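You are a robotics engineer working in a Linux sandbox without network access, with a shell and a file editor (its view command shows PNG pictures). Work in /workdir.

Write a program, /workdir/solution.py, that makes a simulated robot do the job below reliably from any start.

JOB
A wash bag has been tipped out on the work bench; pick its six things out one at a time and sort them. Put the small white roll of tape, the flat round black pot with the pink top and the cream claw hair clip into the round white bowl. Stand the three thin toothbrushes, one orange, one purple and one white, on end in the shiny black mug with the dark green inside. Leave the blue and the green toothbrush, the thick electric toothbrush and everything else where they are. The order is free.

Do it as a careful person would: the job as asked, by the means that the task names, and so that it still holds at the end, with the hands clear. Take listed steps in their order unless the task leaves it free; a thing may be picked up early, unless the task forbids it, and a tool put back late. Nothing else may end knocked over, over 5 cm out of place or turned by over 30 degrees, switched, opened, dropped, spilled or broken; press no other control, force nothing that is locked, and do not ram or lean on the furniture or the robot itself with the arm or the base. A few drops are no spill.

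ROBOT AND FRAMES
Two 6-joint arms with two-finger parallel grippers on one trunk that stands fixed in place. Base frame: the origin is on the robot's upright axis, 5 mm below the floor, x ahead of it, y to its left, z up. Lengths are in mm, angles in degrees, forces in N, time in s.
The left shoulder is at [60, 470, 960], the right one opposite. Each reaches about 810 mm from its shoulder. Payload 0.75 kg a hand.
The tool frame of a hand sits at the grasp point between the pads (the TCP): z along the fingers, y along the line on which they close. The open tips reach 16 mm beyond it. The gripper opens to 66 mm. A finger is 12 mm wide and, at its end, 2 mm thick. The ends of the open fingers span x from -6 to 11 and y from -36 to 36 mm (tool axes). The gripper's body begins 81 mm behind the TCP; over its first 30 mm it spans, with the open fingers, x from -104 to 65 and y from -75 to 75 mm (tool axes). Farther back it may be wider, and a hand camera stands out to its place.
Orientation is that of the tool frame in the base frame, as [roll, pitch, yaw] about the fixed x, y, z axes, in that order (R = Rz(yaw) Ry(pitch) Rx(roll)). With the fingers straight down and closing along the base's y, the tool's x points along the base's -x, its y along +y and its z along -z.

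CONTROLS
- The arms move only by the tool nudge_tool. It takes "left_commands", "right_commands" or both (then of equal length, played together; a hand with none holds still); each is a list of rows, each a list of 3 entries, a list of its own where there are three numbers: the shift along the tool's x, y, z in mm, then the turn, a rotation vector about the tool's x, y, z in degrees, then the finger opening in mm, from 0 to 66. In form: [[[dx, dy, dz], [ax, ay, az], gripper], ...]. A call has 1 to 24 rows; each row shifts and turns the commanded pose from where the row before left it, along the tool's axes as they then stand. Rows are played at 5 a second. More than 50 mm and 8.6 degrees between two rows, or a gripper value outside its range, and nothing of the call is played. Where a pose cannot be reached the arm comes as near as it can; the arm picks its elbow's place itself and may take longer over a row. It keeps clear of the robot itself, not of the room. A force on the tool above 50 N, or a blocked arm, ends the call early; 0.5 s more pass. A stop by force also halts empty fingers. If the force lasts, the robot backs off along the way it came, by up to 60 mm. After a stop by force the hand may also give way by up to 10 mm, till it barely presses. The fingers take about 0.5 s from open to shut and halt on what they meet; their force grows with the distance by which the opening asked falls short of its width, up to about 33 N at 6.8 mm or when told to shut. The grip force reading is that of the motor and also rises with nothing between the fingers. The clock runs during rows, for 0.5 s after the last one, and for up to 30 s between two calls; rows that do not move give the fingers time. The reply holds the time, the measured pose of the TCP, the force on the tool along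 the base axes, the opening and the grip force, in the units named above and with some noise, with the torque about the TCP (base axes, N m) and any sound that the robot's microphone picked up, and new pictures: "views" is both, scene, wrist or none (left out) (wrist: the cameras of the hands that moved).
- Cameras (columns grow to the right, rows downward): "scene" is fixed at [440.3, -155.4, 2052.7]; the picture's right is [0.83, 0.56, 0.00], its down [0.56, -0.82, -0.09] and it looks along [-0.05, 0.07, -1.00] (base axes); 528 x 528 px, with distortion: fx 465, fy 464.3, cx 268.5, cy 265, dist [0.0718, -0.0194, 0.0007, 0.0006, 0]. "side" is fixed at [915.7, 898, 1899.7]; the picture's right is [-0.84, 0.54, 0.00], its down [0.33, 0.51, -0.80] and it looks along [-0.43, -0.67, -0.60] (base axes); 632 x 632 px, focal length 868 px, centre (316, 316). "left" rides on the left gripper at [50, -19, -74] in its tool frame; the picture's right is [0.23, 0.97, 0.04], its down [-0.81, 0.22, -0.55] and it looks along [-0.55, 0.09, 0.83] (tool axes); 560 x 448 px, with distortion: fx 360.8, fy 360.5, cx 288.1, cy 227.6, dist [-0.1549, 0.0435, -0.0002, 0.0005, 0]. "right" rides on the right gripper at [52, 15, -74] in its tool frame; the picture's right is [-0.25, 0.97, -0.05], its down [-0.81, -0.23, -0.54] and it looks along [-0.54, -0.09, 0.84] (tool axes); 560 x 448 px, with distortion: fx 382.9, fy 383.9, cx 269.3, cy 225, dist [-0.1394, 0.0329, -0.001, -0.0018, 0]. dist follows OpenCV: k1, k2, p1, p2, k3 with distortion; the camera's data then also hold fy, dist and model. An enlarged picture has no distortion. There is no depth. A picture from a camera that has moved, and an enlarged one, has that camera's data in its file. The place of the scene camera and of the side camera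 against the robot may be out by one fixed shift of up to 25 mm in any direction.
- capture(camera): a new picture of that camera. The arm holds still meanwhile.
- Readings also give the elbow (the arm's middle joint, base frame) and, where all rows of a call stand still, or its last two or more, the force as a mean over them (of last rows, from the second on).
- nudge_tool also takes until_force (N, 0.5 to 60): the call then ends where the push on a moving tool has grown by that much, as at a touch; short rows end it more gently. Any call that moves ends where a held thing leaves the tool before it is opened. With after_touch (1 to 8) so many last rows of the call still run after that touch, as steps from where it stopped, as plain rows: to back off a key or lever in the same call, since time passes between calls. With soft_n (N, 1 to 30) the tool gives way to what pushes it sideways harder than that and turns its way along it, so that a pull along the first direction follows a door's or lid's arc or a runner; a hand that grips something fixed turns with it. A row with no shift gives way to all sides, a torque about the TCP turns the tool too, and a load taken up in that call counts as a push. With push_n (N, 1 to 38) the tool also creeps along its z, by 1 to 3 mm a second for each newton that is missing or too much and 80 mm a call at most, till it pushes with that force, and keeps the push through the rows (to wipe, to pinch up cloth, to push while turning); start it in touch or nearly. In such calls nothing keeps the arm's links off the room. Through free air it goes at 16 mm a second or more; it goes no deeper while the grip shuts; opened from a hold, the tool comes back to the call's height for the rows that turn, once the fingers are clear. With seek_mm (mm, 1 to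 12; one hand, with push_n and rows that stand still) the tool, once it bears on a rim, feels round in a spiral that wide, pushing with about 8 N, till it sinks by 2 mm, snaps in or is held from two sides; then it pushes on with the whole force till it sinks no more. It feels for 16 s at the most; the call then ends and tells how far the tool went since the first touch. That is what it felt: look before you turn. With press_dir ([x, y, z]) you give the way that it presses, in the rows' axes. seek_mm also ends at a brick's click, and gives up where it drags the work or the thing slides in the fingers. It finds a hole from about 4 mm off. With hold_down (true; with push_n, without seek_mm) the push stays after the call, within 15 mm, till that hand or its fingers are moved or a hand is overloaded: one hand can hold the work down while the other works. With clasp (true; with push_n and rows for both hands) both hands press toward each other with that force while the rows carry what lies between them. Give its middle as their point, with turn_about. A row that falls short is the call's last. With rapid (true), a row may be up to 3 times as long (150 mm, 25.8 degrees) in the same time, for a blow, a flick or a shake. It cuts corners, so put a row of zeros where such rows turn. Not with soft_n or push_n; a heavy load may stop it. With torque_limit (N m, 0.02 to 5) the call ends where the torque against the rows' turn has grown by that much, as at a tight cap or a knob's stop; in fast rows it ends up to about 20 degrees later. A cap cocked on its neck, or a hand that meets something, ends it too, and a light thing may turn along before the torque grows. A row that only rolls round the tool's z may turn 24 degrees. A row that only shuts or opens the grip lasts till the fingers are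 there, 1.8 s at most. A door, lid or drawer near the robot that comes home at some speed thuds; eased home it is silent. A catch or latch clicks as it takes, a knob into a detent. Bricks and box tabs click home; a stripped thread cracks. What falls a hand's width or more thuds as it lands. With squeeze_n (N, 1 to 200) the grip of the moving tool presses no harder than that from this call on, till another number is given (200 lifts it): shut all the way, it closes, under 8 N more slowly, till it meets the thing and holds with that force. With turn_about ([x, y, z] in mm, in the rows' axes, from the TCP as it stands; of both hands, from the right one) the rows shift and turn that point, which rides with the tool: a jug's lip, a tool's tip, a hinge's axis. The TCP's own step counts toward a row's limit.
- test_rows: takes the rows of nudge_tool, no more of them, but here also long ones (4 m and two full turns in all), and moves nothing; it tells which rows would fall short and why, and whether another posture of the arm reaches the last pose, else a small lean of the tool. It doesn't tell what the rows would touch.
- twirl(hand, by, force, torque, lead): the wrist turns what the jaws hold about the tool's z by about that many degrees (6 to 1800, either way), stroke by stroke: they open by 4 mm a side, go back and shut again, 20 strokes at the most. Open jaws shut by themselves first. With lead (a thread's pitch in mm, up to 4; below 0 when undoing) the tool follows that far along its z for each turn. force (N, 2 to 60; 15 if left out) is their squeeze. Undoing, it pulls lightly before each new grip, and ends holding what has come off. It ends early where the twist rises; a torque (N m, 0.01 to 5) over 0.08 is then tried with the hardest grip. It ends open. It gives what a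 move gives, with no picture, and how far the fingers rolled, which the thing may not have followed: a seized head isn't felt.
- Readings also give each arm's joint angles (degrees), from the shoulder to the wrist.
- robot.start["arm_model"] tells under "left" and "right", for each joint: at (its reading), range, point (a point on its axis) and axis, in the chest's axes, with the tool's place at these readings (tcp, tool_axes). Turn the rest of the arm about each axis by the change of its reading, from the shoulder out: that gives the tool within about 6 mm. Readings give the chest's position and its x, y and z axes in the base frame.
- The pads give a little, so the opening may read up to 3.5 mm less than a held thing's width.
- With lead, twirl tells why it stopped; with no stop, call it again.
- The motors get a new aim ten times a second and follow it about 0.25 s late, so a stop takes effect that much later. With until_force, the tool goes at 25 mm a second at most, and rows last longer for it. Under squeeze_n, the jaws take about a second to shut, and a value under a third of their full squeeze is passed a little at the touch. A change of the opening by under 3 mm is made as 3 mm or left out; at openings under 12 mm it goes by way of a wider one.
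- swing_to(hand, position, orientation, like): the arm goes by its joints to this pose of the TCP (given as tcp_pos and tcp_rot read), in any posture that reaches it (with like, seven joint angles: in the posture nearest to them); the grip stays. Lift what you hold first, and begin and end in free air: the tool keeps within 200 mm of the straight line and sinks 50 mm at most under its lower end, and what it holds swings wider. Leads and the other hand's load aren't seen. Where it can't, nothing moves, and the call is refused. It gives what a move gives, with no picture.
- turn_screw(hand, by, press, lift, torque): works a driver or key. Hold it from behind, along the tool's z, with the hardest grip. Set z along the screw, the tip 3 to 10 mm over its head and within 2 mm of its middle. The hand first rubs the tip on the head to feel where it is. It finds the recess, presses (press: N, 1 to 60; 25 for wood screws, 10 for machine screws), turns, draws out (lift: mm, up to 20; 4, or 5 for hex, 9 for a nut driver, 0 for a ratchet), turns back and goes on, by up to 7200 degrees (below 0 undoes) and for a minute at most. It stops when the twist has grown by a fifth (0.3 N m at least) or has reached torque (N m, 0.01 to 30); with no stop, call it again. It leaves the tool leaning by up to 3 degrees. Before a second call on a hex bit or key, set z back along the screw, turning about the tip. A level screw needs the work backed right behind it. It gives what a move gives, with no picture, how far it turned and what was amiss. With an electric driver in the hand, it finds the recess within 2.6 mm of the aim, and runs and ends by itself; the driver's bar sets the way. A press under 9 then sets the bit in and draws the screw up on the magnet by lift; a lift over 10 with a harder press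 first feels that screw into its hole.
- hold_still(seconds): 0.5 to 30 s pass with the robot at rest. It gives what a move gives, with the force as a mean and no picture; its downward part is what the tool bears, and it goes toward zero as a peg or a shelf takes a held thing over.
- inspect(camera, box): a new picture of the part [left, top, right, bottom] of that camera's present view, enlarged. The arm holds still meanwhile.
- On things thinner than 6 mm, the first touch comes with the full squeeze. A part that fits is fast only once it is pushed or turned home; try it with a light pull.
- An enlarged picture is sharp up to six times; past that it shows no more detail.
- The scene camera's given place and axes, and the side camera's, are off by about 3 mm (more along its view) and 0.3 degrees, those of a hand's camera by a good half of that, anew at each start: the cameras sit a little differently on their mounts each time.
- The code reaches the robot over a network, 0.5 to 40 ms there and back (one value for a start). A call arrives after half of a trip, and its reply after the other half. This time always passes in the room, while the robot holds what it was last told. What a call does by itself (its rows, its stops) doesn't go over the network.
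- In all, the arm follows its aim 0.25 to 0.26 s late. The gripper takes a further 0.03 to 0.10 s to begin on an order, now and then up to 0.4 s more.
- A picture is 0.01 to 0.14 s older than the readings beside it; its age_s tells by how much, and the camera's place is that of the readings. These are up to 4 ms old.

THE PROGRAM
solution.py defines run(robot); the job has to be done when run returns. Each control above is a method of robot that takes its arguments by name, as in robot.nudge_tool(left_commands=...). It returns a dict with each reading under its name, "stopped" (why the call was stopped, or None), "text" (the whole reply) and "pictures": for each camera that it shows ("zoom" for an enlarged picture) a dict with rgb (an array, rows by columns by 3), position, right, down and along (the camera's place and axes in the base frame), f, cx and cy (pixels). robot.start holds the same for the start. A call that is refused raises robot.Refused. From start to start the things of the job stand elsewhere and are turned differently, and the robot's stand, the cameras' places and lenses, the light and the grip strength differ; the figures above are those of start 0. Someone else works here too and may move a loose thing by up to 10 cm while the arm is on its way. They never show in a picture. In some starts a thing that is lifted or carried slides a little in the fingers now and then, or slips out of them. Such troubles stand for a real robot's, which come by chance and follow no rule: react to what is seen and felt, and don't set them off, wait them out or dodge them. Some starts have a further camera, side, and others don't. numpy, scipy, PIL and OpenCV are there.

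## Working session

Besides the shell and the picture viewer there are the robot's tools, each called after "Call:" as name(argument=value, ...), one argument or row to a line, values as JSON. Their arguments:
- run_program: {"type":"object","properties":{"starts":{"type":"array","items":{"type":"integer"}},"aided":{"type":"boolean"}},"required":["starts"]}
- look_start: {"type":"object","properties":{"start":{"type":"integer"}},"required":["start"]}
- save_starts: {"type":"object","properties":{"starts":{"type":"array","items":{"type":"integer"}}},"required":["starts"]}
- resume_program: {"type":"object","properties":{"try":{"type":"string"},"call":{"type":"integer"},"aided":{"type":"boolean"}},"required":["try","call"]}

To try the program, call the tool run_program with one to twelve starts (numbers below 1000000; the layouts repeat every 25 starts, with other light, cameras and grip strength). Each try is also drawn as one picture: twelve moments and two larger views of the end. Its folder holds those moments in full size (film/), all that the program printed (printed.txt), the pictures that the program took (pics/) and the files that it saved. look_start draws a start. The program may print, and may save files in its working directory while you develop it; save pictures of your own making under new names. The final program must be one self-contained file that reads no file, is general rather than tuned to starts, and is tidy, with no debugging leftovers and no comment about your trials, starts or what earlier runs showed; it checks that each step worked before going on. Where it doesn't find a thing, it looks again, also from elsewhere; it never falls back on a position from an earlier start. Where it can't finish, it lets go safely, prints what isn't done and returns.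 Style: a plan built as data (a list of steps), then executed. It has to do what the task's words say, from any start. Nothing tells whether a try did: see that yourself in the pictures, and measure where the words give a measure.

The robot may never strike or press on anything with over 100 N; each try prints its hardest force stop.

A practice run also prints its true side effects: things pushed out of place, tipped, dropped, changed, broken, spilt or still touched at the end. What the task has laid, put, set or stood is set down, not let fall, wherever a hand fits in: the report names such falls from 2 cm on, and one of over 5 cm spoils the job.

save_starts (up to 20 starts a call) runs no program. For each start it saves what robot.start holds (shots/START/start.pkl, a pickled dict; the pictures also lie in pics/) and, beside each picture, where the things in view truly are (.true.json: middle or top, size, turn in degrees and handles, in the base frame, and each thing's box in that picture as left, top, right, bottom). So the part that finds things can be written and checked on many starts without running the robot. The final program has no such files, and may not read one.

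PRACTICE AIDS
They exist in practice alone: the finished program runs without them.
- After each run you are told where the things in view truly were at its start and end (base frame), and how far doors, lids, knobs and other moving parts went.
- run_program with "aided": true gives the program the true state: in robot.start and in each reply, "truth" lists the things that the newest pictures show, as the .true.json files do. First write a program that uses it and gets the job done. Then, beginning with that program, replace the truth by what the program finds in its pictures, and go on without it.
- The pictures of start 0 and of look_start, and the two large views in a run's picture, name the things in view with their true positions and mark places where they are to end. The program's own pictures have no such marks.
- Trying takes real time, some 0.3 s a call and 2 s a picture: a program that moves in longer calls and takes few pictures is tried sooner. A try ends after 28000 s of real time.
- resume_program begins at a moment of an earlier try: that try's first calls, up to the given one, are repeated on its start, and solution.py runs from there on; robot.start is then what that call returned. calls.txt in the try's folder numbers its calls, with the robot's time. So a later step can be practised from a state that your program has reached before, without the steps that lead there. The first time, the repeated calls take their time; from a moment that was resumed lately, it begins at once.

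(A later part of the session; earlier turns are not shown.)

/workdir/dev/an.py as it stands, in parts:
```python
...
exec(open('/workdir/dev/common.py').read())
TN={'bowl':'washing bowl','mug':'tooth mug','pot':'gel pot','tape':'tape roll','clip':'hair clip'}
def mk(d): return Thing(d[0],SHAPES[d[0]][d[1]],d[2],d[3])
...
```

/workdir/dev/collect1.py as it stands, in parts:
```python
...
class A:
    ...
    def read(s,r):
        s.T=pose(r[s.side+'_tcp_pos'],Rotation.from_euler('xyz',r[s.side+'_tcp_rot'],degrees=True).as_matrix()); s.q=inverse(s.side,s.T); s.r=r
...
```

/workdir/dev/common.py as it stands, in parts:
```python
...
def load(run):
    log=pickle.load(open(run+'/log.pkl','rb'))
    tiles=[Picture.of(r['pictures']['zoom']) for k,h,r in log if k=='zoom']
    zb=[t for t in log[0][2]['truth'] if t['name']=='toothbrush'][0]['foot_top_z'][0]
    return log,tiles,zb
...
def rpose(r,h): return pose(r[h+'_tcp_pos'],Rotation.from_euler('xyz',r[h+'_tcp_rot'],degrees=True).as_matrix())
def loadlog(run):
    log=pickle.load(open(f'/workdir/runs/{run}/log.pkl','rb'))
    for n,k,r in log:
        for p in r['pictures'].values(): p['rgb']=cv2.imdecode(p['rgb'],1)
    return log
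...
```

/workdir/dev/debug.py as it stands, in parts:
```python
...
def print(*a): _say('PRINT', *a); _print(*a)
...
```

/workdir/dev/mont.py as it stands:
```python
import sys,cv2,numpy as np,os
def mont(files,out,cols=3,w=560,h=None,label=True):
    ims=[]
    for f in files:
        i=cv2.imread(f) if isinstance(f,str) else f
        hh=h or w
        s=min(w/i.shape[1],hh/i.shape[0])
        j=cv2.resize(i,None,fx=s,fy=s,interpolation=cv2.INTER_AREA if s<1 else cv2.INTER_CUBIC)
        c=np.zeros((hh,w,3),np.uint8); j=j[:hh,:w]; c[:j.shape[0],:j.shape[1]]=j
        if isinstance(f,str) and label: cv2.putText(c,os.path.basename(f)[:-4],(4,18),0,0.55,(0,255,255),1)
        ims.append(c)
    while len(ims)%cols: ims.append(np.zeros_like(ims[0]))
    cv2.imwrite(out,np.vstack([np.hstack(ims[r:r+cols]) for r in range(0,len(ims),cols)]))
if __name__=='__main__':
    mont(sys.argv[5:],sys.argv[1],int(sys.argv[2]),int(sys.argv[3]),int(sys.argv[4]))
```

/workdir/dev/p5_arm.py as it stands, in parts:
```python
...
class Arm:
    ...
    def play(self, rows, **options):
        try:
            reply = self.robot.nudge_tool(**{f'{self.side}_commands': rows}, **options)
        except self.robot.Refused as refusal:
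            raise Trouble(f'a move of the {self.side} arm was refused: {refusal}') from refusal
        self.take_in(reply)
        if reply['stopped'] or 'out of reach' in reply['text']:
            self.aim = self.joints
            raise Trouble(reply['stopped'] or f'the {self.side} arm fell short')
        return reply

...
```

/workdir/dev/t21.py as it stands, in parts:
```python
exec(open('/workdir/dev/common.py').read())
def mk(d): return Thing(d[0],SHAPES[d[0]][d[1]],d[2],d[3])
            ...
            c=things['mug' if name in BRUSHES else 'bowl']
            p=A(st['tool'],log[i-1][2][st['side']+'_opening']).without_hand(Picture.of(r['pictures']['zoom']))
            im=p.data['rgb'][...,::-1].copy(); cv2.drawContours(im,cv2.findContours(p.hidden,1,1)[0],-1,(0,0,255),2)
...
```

```bash
cd /workdir && for s in 16 20 21; do echo == $s; awk '/MOVE clip/{p=1} p{print; n++} n>26{exit}' runs/010_start$s/debug.txt | cut -c1-260; done; grep view runs/010_start9/debug.txt | head -4 | cut -c1-300
```

```text
== 16
[106 153s] MOVE clip right relay cost 6.4 0.5s grasp [ 0.   0.  29.8] [0.16, -0.0, -0.99] open 53 q [39. 24. 78.  4. 84. 54.] [ 50.  42.  47.   3.  86. 140.] goal [405. -20. 919.]
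[108 159s] sight right True 0.70 [-1.6  0.9 -0.8 -0.   0.   0.1]
[108 159s]   snapped clip [ 1.3 -0.   0. ] 0.77 vis 0.91 was 0.74
[111 162s]   creep 18 miss [-1.3 -0.5  0.3] turn [-2.  2.  0.]
[112 163s]   creep 4 miss [ 0.4  1.1 -1. ] turn [-0.7  0.3 -0. ]
[115 165s]   creep 0 miss [-0.6 -0.1  1. ] turn [-0.2 -0.1  0. ]
[116 168s]   grip 0 -> 23.2
[121 176s]   creep 32 miss [-0.1  0.4 -1.5] turn [-2.4  2.1 -0. ]
[122 177s]   creep 10 miss [-0.1 -0.9  0.8] turn [-0.7  0.5 -0. ]
[124 178s]   creep 0 miss [-0.8 -1.9 -4.7] turn [-0.3  0.2 -0.1]
[125 180s]   grip 25 -> 26.0
[135 186s]   new_area bowl 0
[135 186s] view 1.0s bowl[485,242,0]/35 mug[438,-387,0]/5 oran[471,-113,0]/87 purp[507,-116,0]/87 whit[551,-131,0]/91 tape*[466,225,4]/0 pot*[460,243,21]/0
[137 192s] sight left True 0.73 [-0.8  0.6 -0.5  0.2  0.   0.1]
[139 198s] sight left True 0.77 [ 1.  -1.4  0.   0.1 -0.1 -0. ]
[141 201s] sight left False 0.77 [13.3 -0.6  2.2  0.2  2.8  0.1]
[143 208s] SOUND heard: thud, thud
[144 209s] sight right True 0.69 [-1.  -1.3 -0.2 -0.3 -0.1 -0.1]
[146 215s] sight right True 0.76 [ 0.3  0.2  1.1  0.1 -0.2  0.1]
[148 218s] sight right True 0.83 [ 1.  -0.2  0.9  0.1  0.2 -0. ]
[149 222s] PRINT the clip is not in sight
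[157 222s]   new_area bowl 0
[157 222s] view 0.8s bowl[485,242,0]/35 mug[438,-387,0]/5 oran[471,-114,0]/87 purp[507,-116,0]/87 whit[551,-131,0]/91 tape*[466,225,4]/0 pot*[460,243,21]/0
[157 222s] MOVE orange toothbrush right final cost 3.5 2.9s grasp [31.5  0.   8.2] [0.0, -0.17, -0.98] open 23 q [ 46.  44.  48. -11.  83. -40.] [ -18.   12.  112.   68.  100. -140.] goal [ 410. -383. 1012.]
[159 234s] sight right True 0.74 [ 1.   4.3 -1.3 -0.2 -0.2 -0. ]
[159 234s]   snapped orange toothbrush [-0.9 -1.2  0. ] 0.90 vis 0.20 was 0.70
[160 236s]   creep 15 miss [ 0.1 -0.7 -2.2] turn [-0.1  0.1 -0.4]
== 20
[92 134s] MOVE clip right final cost 2.9 0.7s grasp [ 0.   0.  26.9] [0.0, 0.0, -1.0] open 51 q [  45.   14.  112.    3.   52. -107.] [57. 46. 54. -7. 62. 30.] goal [422.  21. 854.]
[94 142s] sight right True 0.83 [ 1.1 -1.8 -0.7  0.3 -0.1  0.1]
[94 142s]   snapped clip [-0.6 -0.4  0. ] 0.84 vis 0.93 was 0.80
[95 143s]   creep 17 miss [ 0.5 -0.3 -1.3] turn [-0.4  1.2  0.2]
[96 144s]   creep 4 miss [ 0.4 -0.8  0.8] turn [0.3 0.5 0.2]
[97 144s]   creep 0 miss [ 1.  -0.3  0.5] turn [0.6 0.1 0.2]
[98 150s]   grip 0 -> 26.5
[101 158s] SOUND heard: thud
[104 159s] sight right True 0.70 [ 0.2 -0.5 -2.4  0.5 -0.5  0.3]
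[104 159s]   snapped bowl [ 0.3 -0.9  0. ] 0.89 vis 0.84 was 0.83
[105 161s]   creep 60 miss [ 0.1  0.7 -1.1] turn [-2.9  2.7 -0.4]
[106 162s]   creep 10 miss [-0.2 -0.6 -0.7] turn [-0.3  1.  -0.2]
[108 164s]   creep 0 miss [-2.5 -2.2 -8.4] turn [-0.6  1.3 -0.2]
[109 165s]   grip 24 -> 24.2
[119 172s]   new_area bowl 58
[119 172s] view 0.9s bowl[415,39,0]/42 mug[460,-376,0]/-15 oran[427,-165,0]/86 purp[507,-179,0]/84 whit[466,-161,0]/81 tape*[414,39,4]/0 pot*[415,55,20]/0
[121 177s] sight left True 0.80 [-1.3  1.7  0.6  0.2  0.3  0.1]
[123 184s] sight left True 0.84 [ 0.5 -1.   0.7 -0.3 -0.1  0. ]
[125 186s] sight left True 0.84 [-0.7  0.   0.5 -0.1 -0.1 -0. ]
[127 194s] SOUND heard: thud, thud, thud
[128 195s] sight right True 0.73 [-1.  -1.8  0.7 -0.1 -0.1 -0.1]
[130 200s] sight right True 0.83 [ 1.4  1.6  0.8 -0.1  0.2  0. ]
[132 203s] sight right True 0.86 [-0.2  1.6  0.6 -0.2  0.1  0.1]
[133 208s] PRINT the clip is not in sight
[141 208s]   new_area bowl 0
[141 208s] view 0.9s bowl[415,39,0]/42 mug[460,-376,0]/-15 oran[427,-165,0]/86 purp[507,-179,0]/84 whit[466,-161,0]/81 tape*[414,39,4]/0 pot*[415,55,20]/0
[141 208s] MOVE orange toothbrush right final cost 0.8 3.0s grasp [30.4  0.   6.6] [-0.16, 0.0, -0.99] open 23 q [ 45.  42.  69.  -3.  74. 141.] [ 31.  36.  81. -41. 107. -46.] goal [ 455. -403.  915.]
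== 21
[108 170s] MOVE clip right final cost 4.5 0.8s grasp [ 0.   0.  32.3] [0.45, 0.0, -0.89] open 55 q [  29.   21.   89.   22.   85. -126.] [62. 44. 51. -5. 42. -0.] goal [395. 154. 931.]
[111 180s] sight right True 0.86 [ 1.1 -0.5 -3.   0.3  0.2 -0.1]
[111 180s]   snapped clip [0.5 2.9 0. ] 0.73 vis 0.43 was 0.48
[113 182s]   creep 18 miss [-0.7 -0.6  2.1] turn [-1.8  1.4  1.1]
[114 183s]   creep 4 miss [-0.2  0.6 -1.6] turn [-1.   0.7  0.5]
[115 183s]   creep 0 miss [ 1.1 -0.1  0.1] turn [-0.6  0.   0.3]
[116 186s]   grip 0 -> 26.7
[122 195s] sight right True 0.64 [ 0.3  0.8  0.5  0.   0.1 -0.3]
[122 195s]   snapped bowl [ 0.  -0.2  0. ] 0.95 vis 1.16 was 0.95
[123 197s]   creep 69 miss [-0.2 -0.3 -1.9] turn [-5.6  3.4 -0.1]
[124 198s]   creep 50 miss [-0.1 -1.4  0.5] turn [-3.8  2.2 -0.1]
[125 199s]   creep 10 miss [-0.3 -1.9 -5.4] turn [-1.   0.7 -0.2]
[127 201s]   creep 0 miss [-1.1 -0.3 -4.6] turn [-0.1  0.2  0.5]
[128 202s]   grip 38 -> 38.0
[137 211s]   new_area bowl 245
[137 211s] view 0.9s bowl[376,157,0]/18 mug[526,-297,0]/2 oran[449,-54,0]/94 purp[483,-45,0]/89 whit[517,-57,0]/88 tape*[359,174,4]/0 pot*[396,137,4]/0
[139 216s] sight left True 0.84 [-1.1  1.4  0.5 -0.1  0.  -0.1]
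[141 222s] sight left True 0.90 [ 1.2 -0.7  0.4 -0.1 -0.1  0.1]
[143 225s] sight left True 0.94 [ 0.4  0.3  0.5 -0.2 -0.  -0. ]
[145 232s] SOUND heard: thud, thud, thud, thud
[146 233s] sight right True 0.71 [-1.7 -0.6 -0.3 -0.  -0.1 -0. ]
[148 239s] sight right True 0.89 [ 0.8  1.3  0.7 -0.2  0.1 -0. ]
[150 242s] sight right True 0.88 [ 0.3 -0.3  1.2 -0.   0.  -0.1]
[151 246s] PRINT the clip is not in sight
[157 246s]   new_area bowl 0
[157 246s] view 0.9s bowl[376,157,0]/18 mug[526,-297,0]/2 oran[449,-54,0]/94 purp[483,-45,0]/89 whit[517,-57,0]/88 tape*[359,174,4]/0 pot*[396,137,4]/0
[157 246s] MOVE orange toothbrush right final cost 3.0 2.9s grasp [20.6  0.   8.5] [0.0, -0.17, -0.98] open 25 q [ 51.  47.  45. -10.  83. -46.] [  -1.   24.   93.   73.   86. -123.] goal [ 504. -276.  997.]
[27 39s] view 6.6s bowl[400,143,0]/3 mug[423,-447,0]/4 pot[370,-46,0]/4 tape[498,-84,9]/0 oran[446,-134,0]/97 purp[485,-123,0]/89 whit[521,-110,0]/83 clip[343,-119,0]/162
[58 87s] view 0.6s bowl[404,139,0]/4 mug[423,-447,0]/3 pot[370,-46,0]/4 oran[446,-134,0]/97 purp[485,-123,0]/89 whit[522,-111,0]/84 clip[343,-119,0]/162 tape*[424,119,4]/0
[90 120s] view 1.1s bowl[404,139,0]/6 mug[423,-447,0]/3 oran[447,-134,0]/97 purp[485,-123,0]/89 whit[522,-111,0]/83 tape*[424,119,4]/0 pot*[417,128,22]/0 clip*[404,139,42]/0
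[118 153s] view 0.6s bowl[404,139,0]/6 mug[423,-447,0]/3 oran[438,-260,0]/179 purp[485,-123,0]/89 whit[522,-111,0]/83 tape*[424,119,4]/0 pot*[417,128,22]/0 clip*[404,139,42]/0
```

View /workdir/runs/010_start21/film.png

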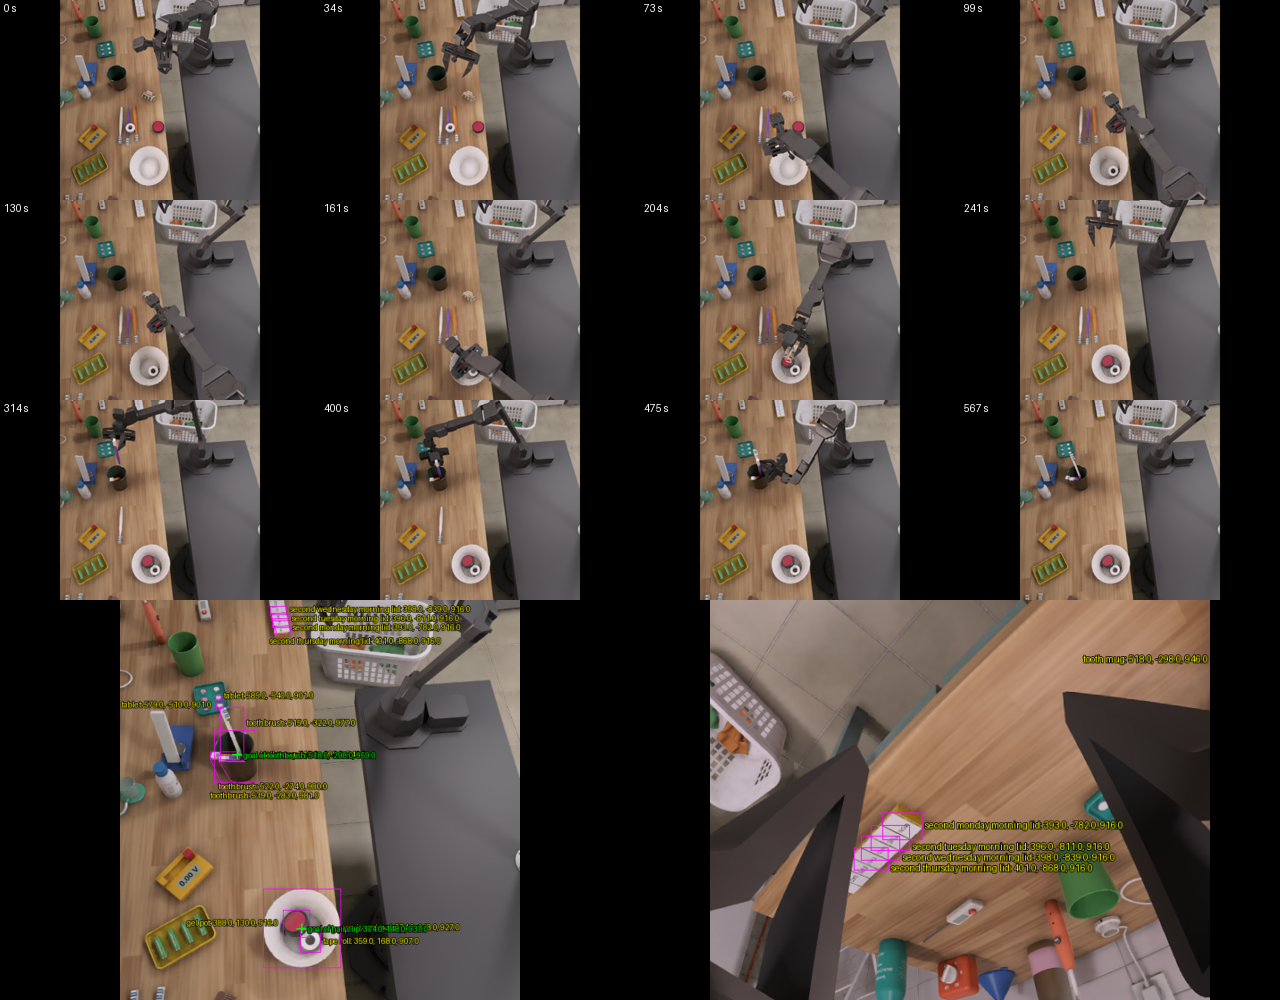

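```bash
cd /workdir && export OMP_NUM_THREADS=1
cat > dev/pics.py <<'EOF'
# pics.py out RUN first last [RUN first last ..]: hand pictures of the calls in range
exec(open('/workdir/dev/common.py').read())
ims=[]; a=sys.argv[2:]
for run,lo,hi in zip(a[::3],a[1::3],a[2::3]):
    log=pickle.load(open(f'/workdir/runs/{run}/log.pkl','rb'))
    for i in range(int(lo),min(int(hi)+1,len(log))):
        for k,p in log[i][2]['pictures'].items():
            if k in('left','right'):
                im=cv2.imdecode(p['rgb'],1)[...,::-1].copy(); im=cv2.resize(im,(400,320))
                cv2.putText(im,'%s %d o%.0f'%(run[-7:],i,log[i][2][k+'_opening']),(4,16),0,.55,(0,255,255),2); ims.append(im)
c=min(4,len(ims)); ims+= [np.zeros_like(ims[0])]*(-len(ims)%c)
cv2.imwrite(sys.argv[1],np.vstack([np.hstack(ims[i:i+c]) for i in range(0,len(ims),c)]))
EOF
python3 dev/pics.py /tmp/a.png 010_start16 106 125 010_start20 92 109 010_start21 108 128
```

```text
(no output)
```

View /tmp/a.png

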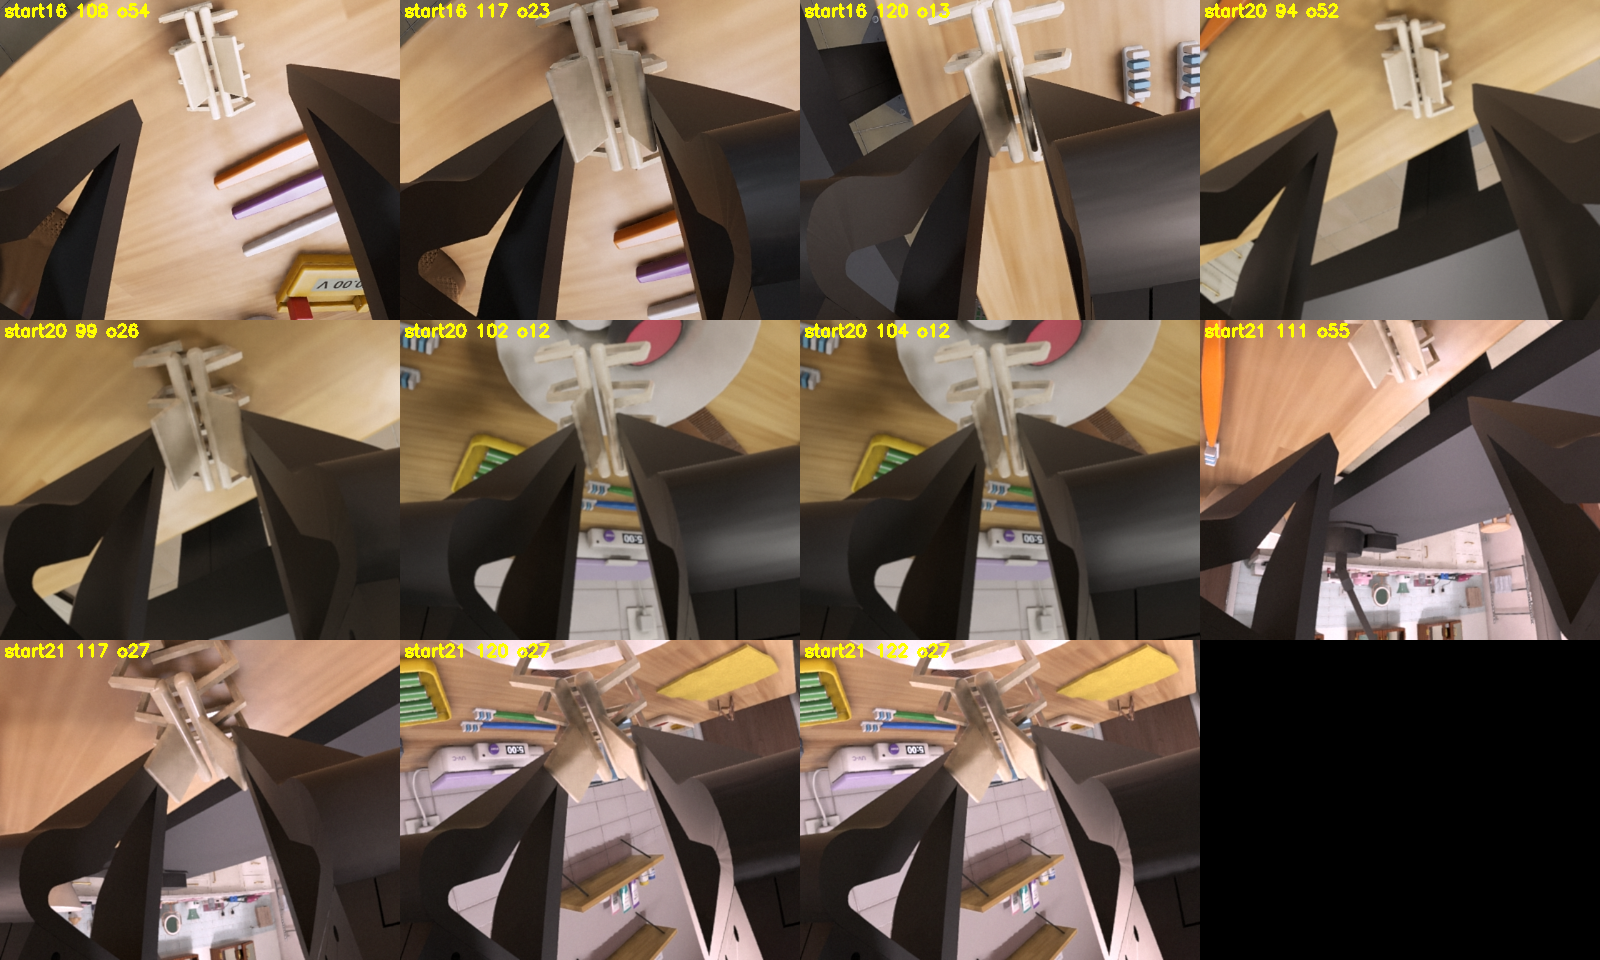

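```bash
cd /workdir && export OMP_NUM_THREADS=1; cat > /tmp/t.py <<'EOF'
exec(open('/workdir/dev/common.py').read())
log=pickle.load(open('/workdir/runs/010_start21/log.pkl','rb'))
for i in range(110,146):
    n,k,r=log[i]
    T=[t for t in r.get('truth') or [] if t['name']=='hair clip']
    if 'right_tcp_pos' in r: P=rpose(r,'right')
    if T and r['pictures']: print(i,n,list(r['pictures']),T[0]['centre'],T[0]['tilt'],'in tool',(np.linalg.inv(P)@np.r_[T[0]['centre'],1])[:3])
for i in range(125,132): print(i,log[i][0],log[i][2].get('right_tcp_pos'),log[i][2].get('right_opening'),log[i][2].get('right_gripper_force'))
print(T)
EOF
python3 /tmp/t.py; ls runs/010_start21/pics | sed -n 50,75p | tr '\n' ' '; free -m; ls -la runs/010_start*/log.pkl
```

```text
111 nudge_tool ['right'] [366.0, -210.0, 915.0] 0 in tool [26.5  3.7 65.6]
117 nudge_tool ['right'] [367.0, -210.0, 916.0] 2 in tool [ 5.6  2.5 16.7]
120 nudge_tool ['right'] [383.0, 143.0, 1033.0] 25 in tool [ 2.4  8.8 13.1]
121 inspect ['zoom'] [383.0, 143.0, 1033.0] 25 in tool [ 2.4  8.8 13.1]
122 nudge_tool ['right'] [383.0, 143.0, 1033.0] 25 in tool [ 2.4  8.8 13.1]
132 inspect ['zoom'] [251.0, -554.0, 1146.0] 25 in tool [1.4 5.3 7.9]
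133 inspect ['zoom'] [251.0, -554.0, 1146.0] 25 in tool [1.4 5.3 7.9]
134 inspect ['zoom'] [251.0, -554.0, 1146.0] 25 in tool [1.4 5.3 7.9]
135 inspect ['zoom'] [250.0, -554.0, 1146.0] 25 in tool [2.3 4.9 7.9]
136 inspect ['zoom'] [250.0, -554.0, 1146.0] 25 in tool [2.3 4.9 7.9]
137 inspect ['zoom'] [250.0, -554.0, 1146.0] 25 in tool [2.3 4.9 7.9]
139 nudge_tool ['left'] [250.0, -554.0, 1146.0] 25 in tool [1.6 4.8 8.1]
141 nudge_tool ['left'] [250.0, -554.0, 1146.0] 25 in tool [1.6 4.8 8.1]
143 nudge_tool ['left'] [250.0, -554.0, 1146.0] 25 in tool [1.6 4.8 8.1]
125 nudge_tool [387.6, 135.7, 973.9] 26.7 9.2
126 nudge_tool [388.4, 134.4, 966.7] 26.7 9.5
127 nudge_tool [388.4, 134.2, 963.4] 26.1 6.6
128 nudge_tool [387.5, 133.6, 954.3] 38.0 10.5
129 nudge_tool [373.9, 109.8, 996.6] 37.6 9.3
130 nudge_tool [298.4, -549.0, 1154.2] 37.3 9.5
131 nudge_tool [249.8, -559.4, 1153.9] 37.3 8.9
[{'name': 'hair clip', 'centre': [763.0, -201.0, 28.0], 'size': [62.0, 30.0, 43.0], 'yaw': -164.0, 'tilt': 180, 'foot_top_z': [7.0, 50.0]}]
057_zoom.png 058_zoom.json 058_zoom.png 059_zoom.json 059_zoom.png 063_left.json 063_left.png 070_left.json 070_left.png 075_left.json 075_left.png 076_zoom.json 076_zoom.png 077_left.json 077_left.png 082_left.json 082_left.png 091_zoom.json 091_zoom.png 092_zoom.json 092_zoom.png 093_zoom.json 093_zoom.png 094_zoom.json 094_zoom.png 095_zoom.json                total        used        free      shared  buff/cache   available
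Mem:            3983         376        3276          13         558        3606
Swap:              0           0           0
-rw-r--r-- 1 agent agent 50536221 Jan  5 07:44 runs/010_start11/log.pkl
-rw-r--r-- 1 agent agent 43633156 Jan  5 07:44 runs/010_start12/log.pkl
-rw-r--r-- 1 agent agent 42288957 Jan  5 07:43 runs/010_start15/log.pkl
-rw-r--r-- 1 agent agent 65491179 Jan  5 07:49 runs/010_start16/log.pkl
-rw-r--r-- 1 agent agent 34522518 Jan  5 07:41 runs/010_start17/log.pkl
-rw-r--r-- 1 agent agent 43601164 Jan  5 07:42 runs/010_start19/log.pkl
-rw-r--r-- 1 agent agent 60763577 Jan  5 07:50 runs/010_start20/log.pkl
-rw-r--r-- 1 agent agent 59786378 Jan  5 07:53 runs/010_start21/log.pkl
-rw-r--r-- 1 agent agent 48326409 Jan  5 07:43 runs/010_start22/log.pkl
-rw-r--r-- 1 agent agent 51783614 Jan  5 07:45 runs/010_start23/log.pkl
-rw-r--r-- 1 agent agent 45858759 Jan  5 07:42 runs/010_start9/log.pkl
```

```bash
cd /workdir && export OMP_NUM_THREADS=1; cat > /tmp/t.py <<'EOF'
exec(open('/workdir/dev/common.py').read())
log=pickle.load(open('/workdir/runs/010_start12/log.pkl','rb'))
last=None
for i,(n,k,r) in enumerate(log):
    T=[t for t in r.get('truth') or [] if t['name']=='tooth mug']
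    if T and (last is None or np.abs(np.subtract(T[0]['centre'],last)).max()>1): print(i,n,T[0]['centre'],T[0]['yaw']); last=T[0]['centre']
    elif T and 80<i<120: print(i,end=' ')
for d in sorted(glob.glob('/workdir/runs/0[01][09]_*/log.pkl')):
    log=pickle.load(open(d,'rb')); out=[]; prev={}
    for i,(n,k,r) in enumerate(log):
        if n!='nudge_tool': continue
        s='left' if 'left_commands' in k else 'right'; g=k[s+'_commands'][0][2]
        if s in prev and prev[s][0]==0 and g>0:
            out.append('%.0f:f%.0f/%.0f dz%.0f dxy%.0f'%(g,r[s+'_gripper_force'],log[i+1][2][s+'_gripper_force'],r[s+'_tcp_pos'][2]-prev[s][1][2],np.linalg.norm(np.subtract(r[s+'_tcp_pos'],prev[s][1])[:2])))
        prev[s]=(g,r[s+'_tcp_pos'])
    print(d[-18:-8],' | '.join(out))
EOF
python3 /tmp/t.py; grep -A22 'MOVE orange toothbrush left' runs/010_start12/debug.txt | cut -c1-250
```

```text
0 start [537.0, -179.0, 955.0] 89.0
81 82 83 84 85 86 87 88 89 90 91 92 93 94 95 96 97 98 99 100 101 102 103 104 105 106 107 108 109 110 111 112 113 114 nudge_tool [459.0, -176.0, 955.0] 90.0
115 116 117 118 119 197 nudge_tool [438.0, -164.0, 955.0] 96.0
198 nudge_tool [442.0, -153.0, 955.0] 87.0
227 nudge_tool [437.0, -139.0, 955.0] 86.0
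09_start14 56:f0/0 dz0 dxy0 | 66:f0/0 dz-0 dxy0 | 40:f0/0 dz-2 dxy0 | 22:f0/0 dz-12 dxy3 | 22:f0/0 dz-6 dxy0 | 22:f0/0 dz-7 dxy1
09_start18 54:f0/0 dz-1 dxy0 | 63:f0/0 dz-1 dxy0 | 35:f0/0 dz0 dxy1 | 36:f0/0 dz-0 dxy1 | 24:f0/0 dz-1 dxy0 | 24:f0/0 dz-1 dxy0 | 24:f0/0 dz-1 dxy0 | 24:f0/0 dz-1 dxy1
009_start5 56:f0/0 dz0 dxy0 | 66:f0/0 dz-10 dxy1 | 37:f0/0 dz-2 dxy1 | 22:f0/0 dz0 dxy2 | 24:f0/0 dz0 dxy0 | 24:f0/0 dz-0 dxy2 | 24:f0/0 dz-0 dxy0 | 24:f0/0 dz0 dxy0 | 24:f0/0 dz-10 dxy7
009_start7 54:f0/0 dz-0 dxy1 | 54:f0/0 dz-2 dxy1 | 66:f0/0 dz-8 dxy1 | 37:f0/0 dz0 dxy0 | 37:f0/0 dz-6 dxy3 | 22:f0/0 dz-0 dxy1 | 24:f0/0 dz-0 dxy1 | 24:f0/0 dz0 dxy0 | 23:f0/0 dz-0 dxy0
10_start11 48:f0/0 dz-1 dxy1 | 63:f0/0 dz0 dxy1 | 37:f0/0 dz-0 dxy1 | 22:f0/0 dz-0 dxy1 | 22:f0/0 dz-0 dxy1 | 22:f0/0 dz0 dxy1 | 21:f0/0 dz0 dxy0 | 22:f0/0 dz0 dxy1 | 22:f0/0 dz-0 dxy0
10_start12 55:f0/0 dz0 dxy1 | 66:f0/0 dz0 dxy0 | 24:f0/0 dz-1 dxy0 | 22:f0/0 dz-1 dxy0 | 24:f0/0 dz0 dxy1 | 24:f0/0 dz-1 dxy0 | 24:f0/0 dz-4 dxy0 | 41:f0/0 dz-2 dxy0
10_start15 58:f0/0 dz-4 dxy0 | 66:f0/0 dz-1 dxy0 | 39:f0/0 dz-1 dxy0 | 24:f0/0 dz-1 dxy0 | 24:f0/0 dz-0 dxy0 | 24:f0/0 dz-1 dxy0 | 24:f0/0 dz-1 dxy1 | 24:f0/0 dz0 dxy0 | 24:f0/0 dz-2 dxy1
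10_start16 54:f0/0 dz-0 dxy1 | 54:f0/0 dz-0 dxy1 | 66:f0/0 dz-0 dxy1 | 25:f2/2 dz-5 dxy1 | 22:f0/0 dz-7 dxy2 | 23:f0/0 dz-1 dxy0 | 24:f0/0 dz-12 dxy4 | 24:f0/0 dz1 dxy1 | 24:f0/0 dz-1 dxy1
10_start17 50:f0/0 dz-1 dxy1 | 59:f0/0 dz-2 dxy1 | 31:f0/0 dz-3 dxy0 | 22:f0/0 dz-0 dxy0 | 22:f0/0 dz0 dxy1 | 23:f0/0 dz-2 dxy0
10_start19 52:f0/0 dz-1 dxy0 | 51:f0/0 dz-0 dxy0 | 60:f0/0 dz0 dxy1 | 34:f0/0 dz-6 dxy1 | 23:f0/0 dz-2 dxy0 | 20:f0/0 dz-8 dxy1 | 23:f0/0 dz-0 dxy0
10_start20 51:f0/0 dz0 dxy1 | 62:f0/0 dz-0 dxy0 | 24:f0/1 dz-11 dxy2 | 21:f0/0 dz-1 dxy0 | 22:f0/0 dz-1 dxy1 | 22:f0/0 dz-2 dxy0 | 22:f0/0 dz-1 dxy1
10_start21 55:f0/0 dz-0 dxy0 | 66:f0/0 dz-3 dxy0 | 66:f0/0 dz0 dxy0 | 38:f10/9 dz-9 dxy1 | 23:f0/0 dz-8 dxy1 | 23:f0/0 dz-1 dxy0 | 23:f0/0 dz-8 dxy1 | 23:f0/0 dz0 dxy2 | 25:f0/0 dz1 dxy4 | 23:f1/0 dz-2 dxy1
10_start22 54:f0/0 dz-0 dxy1 | 66:f0/0 dz-0 dxy1 | 37:f0/0 dz0 dxy1 | 22:f0/0 dz-3 dxy0 | 24:f0/0 dz-1 dxy0 | 24:f0/0 dz-1 dxy1
10_start23 56:f1/0 dz-6 dxy0 | 55:f0/0 dz-2 dxy0 | 64:f0/0 dz0 dxy1 | 64:f0/0 dz-2 dxy0 | 36:f0/0 dz0 dxy0 | 22:f0/0 dz0 dxy0 | 24:f0/0 dz-0 dxy0 | 24:f0/0 dz-0 dxy1 | 24:f0/0 dz-0 dxy0
010_start9 57:f0/0 dz0 dxy1 | 66:f0/0 dz-0 dxy1 | 24:f0/0 dz-0 dxy0 | 24:f0/0 dz0 dxy1 | 24:f0/0 dz-5 dxy2 | 22:f0/0 dz-3 dxy1
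[85 123s] MOVE orange toothbrush left relay cost 16.1 3.2s grasp [20.8  0.   9. ] [-0.16, -0.17, -0.97] open 25 q [-47.  37.  61.   2.  68.  43.] [ -46.   42.   52.   -7.   97. -161.] goal [370. 100. 910.]
[87 134s] sight left True 0.82 [-0.6  2.3 -2.3 -0.3 -0.4 -0.2]
[87 134s]   snapped orange toothbrush [ 1.  -1.1  0. ] 0.92 vis 0.23 was 0.70
[91 138s]   creep 15 miss [-0.2 -0.3  1.2] turn [1.1 0.8 0.2]
[92 138s]   creep 4 miss [-2.1  1.  -7.6] turn [1.4 1.1 0.2]
[93 139s]   creep 0 miss [-0.5 -0.4 -0.6] turn [0.5 0.2 0.2]
[94 140s]   grip 0 -> 12.4
[100 153s]   creep 32 miss [ 0.1 -0.  -3.2] turn [ 2.4  2.  -0.4]
[101 154s]   creep 10 miss [-0.2 -0.3 -0.8] turn [ 0.6  0.5 -0.2]
[102 155s]   creep 0 miss [-0.3  0.9 -1. ] turn [ 0.3  0.1 -0.1]
[103 156s]   grip 24 -> 24.3
[113 162s] view 0.9s bowl[423,263,0]/-15 mug[523,-186,0]/0 oran[371,97,0]/-60 purp[483,24,0]/96 whit[516,27,0]/97 clip[407,-50,0]/77 tape*[449,263,4]/0 pot*[439,262,58]/1
[113 162s] MOVE orange toothbrush right final cost 3.3 4.0s grasp [33.1  0.   9.8] [-0.45, 0.15, -0.88] open 23 q [ 50.  51.  40.  24.  71. 109.] [30. 15. 87.  3. 29.  4.] goal [ 554. -175. 1008.]
[115 175s] sight right True 0.87 [ 2.1  1.3 -2.   0.1  0.2 -0. ]
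[115 175s]   snapped orange toothbrush [-0.1 -0.6  0. ] 0.97 vis 0.64 was 0.95
[119 178s]   creep 14 miss [ 0.6 -0.5  3.9] turn [0.  0.5 0.4]
[120 179s]   creep 4 miss [ 0.6 -0.8 -6.6] turn [-0.   0.5  0.5]
[122 181s]   creep 0 miss [-0.8 -0.1 -0.6] turn [0.5 0.2 0.2]
[123 182s]   grip 0 -> 10.4
[129 191s] sight right False 0.00 [ 0.  0.  0.  0. -0.  0.]
[129 191s]   snapped mug [-0.7  0.5  0. ] 0.22 vis 0.93 was 0.21
[129 191s] PRINT the mug is no longer where it was
[130 192s]   grip 0 -> 10.3
```

View /workdir/runs/010_start12/film.png

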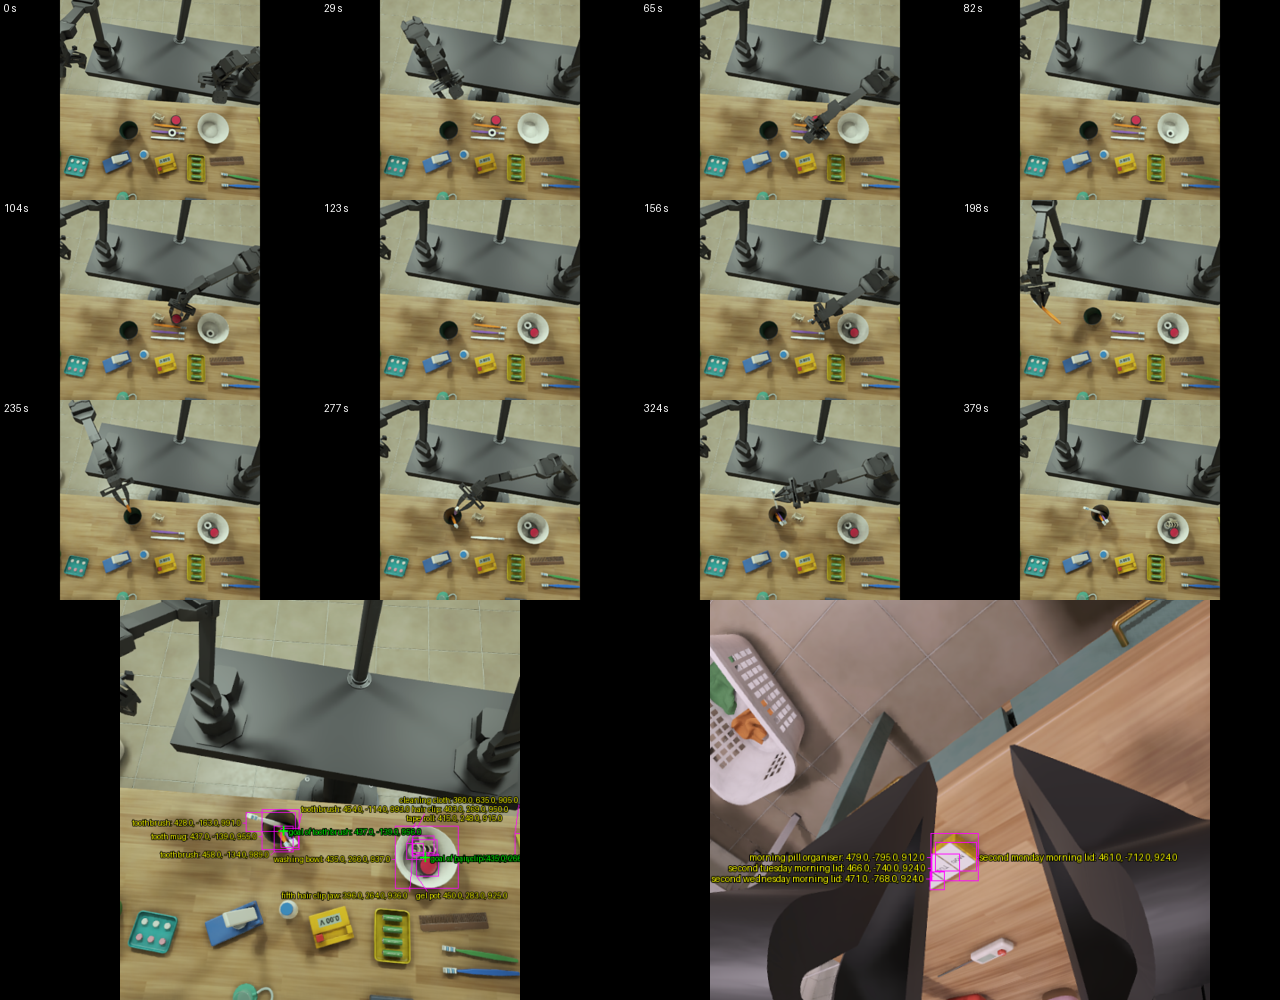

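```bash
cd /workdir && export OMP_NUM_THREADS=1; awk -F'[][ ]' '$2>=176 && $2<=230' runs/010_start12/debug.txt | grep -v 'sight' | cut -c1-250; python3 dev/pics.py /tmp/a.png 010_start12 186 228; cat > /tmp/t.py <<'EOF'
exec(open('/workdir/dev/common.py').read())
log=pickle.load(open('/workdir/runs/010_start12/log.pkl','rb'))
for i in list(range(190,200))+list(range(222,230)):
    n,k,r=log[i]
    if n=='nudge_tool': print(i,len(k['left_commands']),r['left_tcp_pos'],np.round(rpose(r,'left')[:3,2],2).tolist(),r['left_force'],[t['centre'] for t in r['truth'] if t['name']=='tooth mug'],[(t['centre'],t['tilt']) for t in r['truth'] if t['name']=='toothbrush' and t['centre'][2]>950])
EOF
python3 /tmp/t.py
```

```text
[176 249s]   new_area mug 4510
[176 249s] view 3.4s bowl[423,263,0]/-15 mug[446,-182,0]/4 purp[483,24,0]/96 whit[517,26,0]/97 clip[407,-49,0]/77 tape*[449,263,4]/0 pot*[439,262,58]/1 oran*[473,-170,81]/40
[176 249s] MOVE purple toothbrush left final cost 4.5 1.1s grasp [20.9  0.   9. ] [-0.16, -0.17, -0.97] open 26 q [ -45.   45.   47.    2.   74. -136.] [-65.  49.  46.  69.  34. -80.] goal [ 466. -159. 1011.]
[178 260s]   snapped purple toothbrush [-0.1  0.5  0. ] 0.96 vis 0.51 was 0.96
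[179 262s]   creep 15 miss [ 0.5  0.6 -2.9] turn [ 0.9  0.8 -0.2]
[180 263s]   creep 4 miss [ 0.9  1.6 -1.4] turn [0.4 0.2 0.1]
[181 263s]   creep 0 miss [0.5 1.8 0.1] turn [ 0.1 -0.1  0.2]
[182 265s]   grip 0 -> 12.4
[189 275s]   snapped mug [-0.3 -0.5  0. ] 0.94 vis 0.83 was 0.94
[191 277s]   creep 126 miss [0.6 0.1 0.5] turn [7.1 5.  3.3]
[192 278s]   creep 90 miss [-2.5 -3.4  5.5] turn [3.8 3.1 1.7]
[193 279s]   creep 50 miss [-1.6  0.5 -0.3] turn [2.4 1.9 0.9]
[194 280s]   creep 10 miss [-0.4  1.1 -2.6] turn [0.5 0.7 0.1]
[195 281s]   creep 0 miss [-0.3 -0.3 -0.7] turn [-0.3  0.4 -0.4]
[196 282s]   grip 24 -> 24.1
[207 292s]   new_area mug 3901
[207 292s] view 4.4s bowl[423,263,0]/-15 mug[430,-159,0]/3 whit[517,27,0]/97 clip[407,-49,0]/77 tape*[449,263,4]/0 pot*[439,262,58]/1 oran*[455,-143,81]/48 purp*[446,-134,80]/40
[207 292s] MOVE white toothbrush left final cost 8.7 2.1s grasp [20.7  0.   9.5] [-0.31, -0.17, -0.94] open 25 q [-40.  46.  47.  -6.  68.  50.] [ -58.   43.   51.  -21.   25. -146.] goal [ 410. -183. 1010.]
[209 305s]   snapped white toothbrush [ 0.6 -0.4  0. ] 0.98 vis 0.23 was 0.86
[210 306s]   creep 14 miss [ 0.1 -0.3 -0.2] turn [ 0.8  0.9 -0.3]
[211 307s]   creep 4 miss [-1.9  1.3 -5. ] turn [ 1.1  1.2 -0.3]
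[212 308s]   creep 0 miss [-0.2  0.5  0.1] turn [ 0.2  0.2 -0.1]
[213 309s]   grip 0 -> 12.2
[220 322s]   snapped mug [-0.4 -0.4  0. ] 0.93 vis 0.93 was 0.92
[221 324s]   creep 127 miss [ 2.3  1.1 -2. ] turn [ 9.2  5.6 -0.1]
[222 325s]   creep 90 miss [ 1.2 -0.7  4.8] turn [5.5 3.2 0.4]
[223 326s]   creep 50 miss [-0.   0.6 -3.5] turn [3.4 2.  0.7]
[224 327s]   creep 10 miss [-1.2  1.9 -2.7] turn [1.3 0.4 0.8]
[225 328s]   creep 0 miss [-0.6 -1.   0.7] turn [-0.  -0.4  0.7]
[226 329s]   grip 24 -> 24.1
190 2 [453.9, -129.0, 1159.3] [0.8, -0.59, -0.12] [-1.2, 2.8, 2.8] [[459.0, -176.0, 955.0]] [([457.0, -142.0, 1134.0], 90), ([479.0, -169.0, 989.0], 59)]
191 1 [455.4, -128.4, 1152.8] [0.8, -0.58, -0.13] [0.5, -3.7, 5.5] [[459.0, -176.0, 955.0]] [([459.0, -142.0, 1127.0], 90), ([479.0, -169.0, 989.0], 59)]
192 3 [461.5, -131.7, 1113.1] [0.81, -0.55, -0.19] [-7.6, 20.0, -1.9] [[459.0, -176.0, 955.0]] [([465.0, -143.0, 1087.0], 86), ([479.0, -169.0, 989.0], 59)]
193 3 [462.9, -138.6, 1079.4] [0.82, -0.53, -0.22] [-8.6, 20.8, -1.6] [[459.0, -176.0, 955.0]] [([466.0, -149.0, 1052.0], 85), ([479.0, -169.0, 989.0], 59)]
194 3 [463.9, -143.2, 1042.3] [0.82, -0.51, -0.25] [-0.8, 5.0, 3.1] [[459.0, -176.0, 955.0]] [([467.0, -152.0, 1015.0], 83), ([479.0, -169.0, 989.0], 59)]
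195 1 [464.3, -143.4, 1030.6] [0.82, -0.5, -0.27] [-6.7, 17.6, 2.2] [[459.0, -176.0, 955.0]] [([467.0, -152.0, 1003.0], 83), ([479.0, -169.0, 989.0], 59)]
196 2 [464.6, -143.5, 1029.5] [0.82, -0.5, -0.27] [-1.3, 5.9, 3.6] [[459.0, -176.0, 955.0]] [([473.0, -150.0, 1002.0], 79), ([479.0, -169.0, 989.0], 59)]
197 6 [429.7, -129.1, 1061.3] [0.84, -0.42, -0.34] [5.9, -19.9, -0.7] [[438.0, -164.0, 955.0]] [([443.0, -141.0, 986.0], 90), ([458.0, -155.0, 989.0], 59)]
198 24 [394.4, 537.7, 1152.4] [0.19, 0.24, -0.95] [12.6, -0.5, 7.9] [[442.0, -153.0, 955.0]] [([452.0, -131.0, 986.0], 90), ([463.0, -146.0, 989.0], 57)]
199 8 [248.5, 559.1, 1153.0] [0.03, -0.0, -1.0] [8.9, 3.6, 7.6] [[442.0, -153.0, 955.0]] [([452.0, -131.0, 986.0], 90), ([463.0, -146.0, 989.0], 57)]
222 3 [406.5, -149.4, 1111.8] [0.35, -0.87, -0.36] [-15.1, 20.7, -7.0] [[442.0, -153.0, 955.0]] [([411.0, -161.0, 1089.0], 88), ([452.0, -131.0, 986.0], 90), ([463.0, -146.0, 989.0], 57)]
223 3 [410.2, -155.0, 1080.6] [0.34, -0.85, -0.4] [-6.1, 7.2, 0.9] [[442.0, -153.0, 955.0]] [([414.0, -166.0, 1057.0], 85), ([452.0, -131.0, 986.0], 90), ([463.0, -146.0, 989.0], 57)]
224 3 [414.6, -160.8, 1040.2] [0.32, -0.84, -0.44] [1.9, -4.4, 6.6] [[442.0, -153.0, 955.0]] [([418.0, -170.0, 1016.0], 83), ([459.0, -126.0, 994.0], 91), ([463.0, -146.0, 989.0], 57)]
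225 1 [415.5, -160.6, 1026.8] [0.32, -0.83, -0.46] [-3.7, 6.6, 3.2] [[442.0, -153.0, 955.0]] [([419.0, -169.0, 1003.0], 81), ([461.0, -125.0, 996.0], 91), ([463.0, -146.0, 989.0], 56)]
226 2 [415.5, -160.2, 1022.8] [0.32, -0.82, -0.47] [-14.3, 20.0, -3.5] [[442.0, -153.0, 955.0]] [([434.0, -176.0, 991.0], 60), ([459.0, -127.0, 993.0], 90), ([463.0, -146.0, 989.0], 56)]
227 6 [407.1, -129.8, 1061.3] [0.28, -0.78, -0.56] [1.8, -0.7, -6.5] [[437.0, -139.0, 955.0]] [([428.0, -163.0, 991.0], 60), ([454.0, -114.0, 993.0], 90), ([458.0, -134.0, 989.0], 56)]
228 24 [249.9, 558.5, 1152.4] [0.03, -0.01, -1.0] [9.2, 3.2, 7.8] [[437.0, -139.0, 955.0]] [([428.0, -163.0, 991.0], 60), ([454.0, -114.0, 993.0], 90), ([458.0, -134.0, 989.0], 56)]
229 1 [248.9, 558.6, 1152.1] [0.03, -0.01, -1.0] [8.6, 2.2, 7.8] [[437.0, -139.0, 955.0]] [([428.0, -163.0, 991.0], 60), ([454.0, -114.0, 993.0], 90), ([458.0, -134.0, 989.0], 56)]
```

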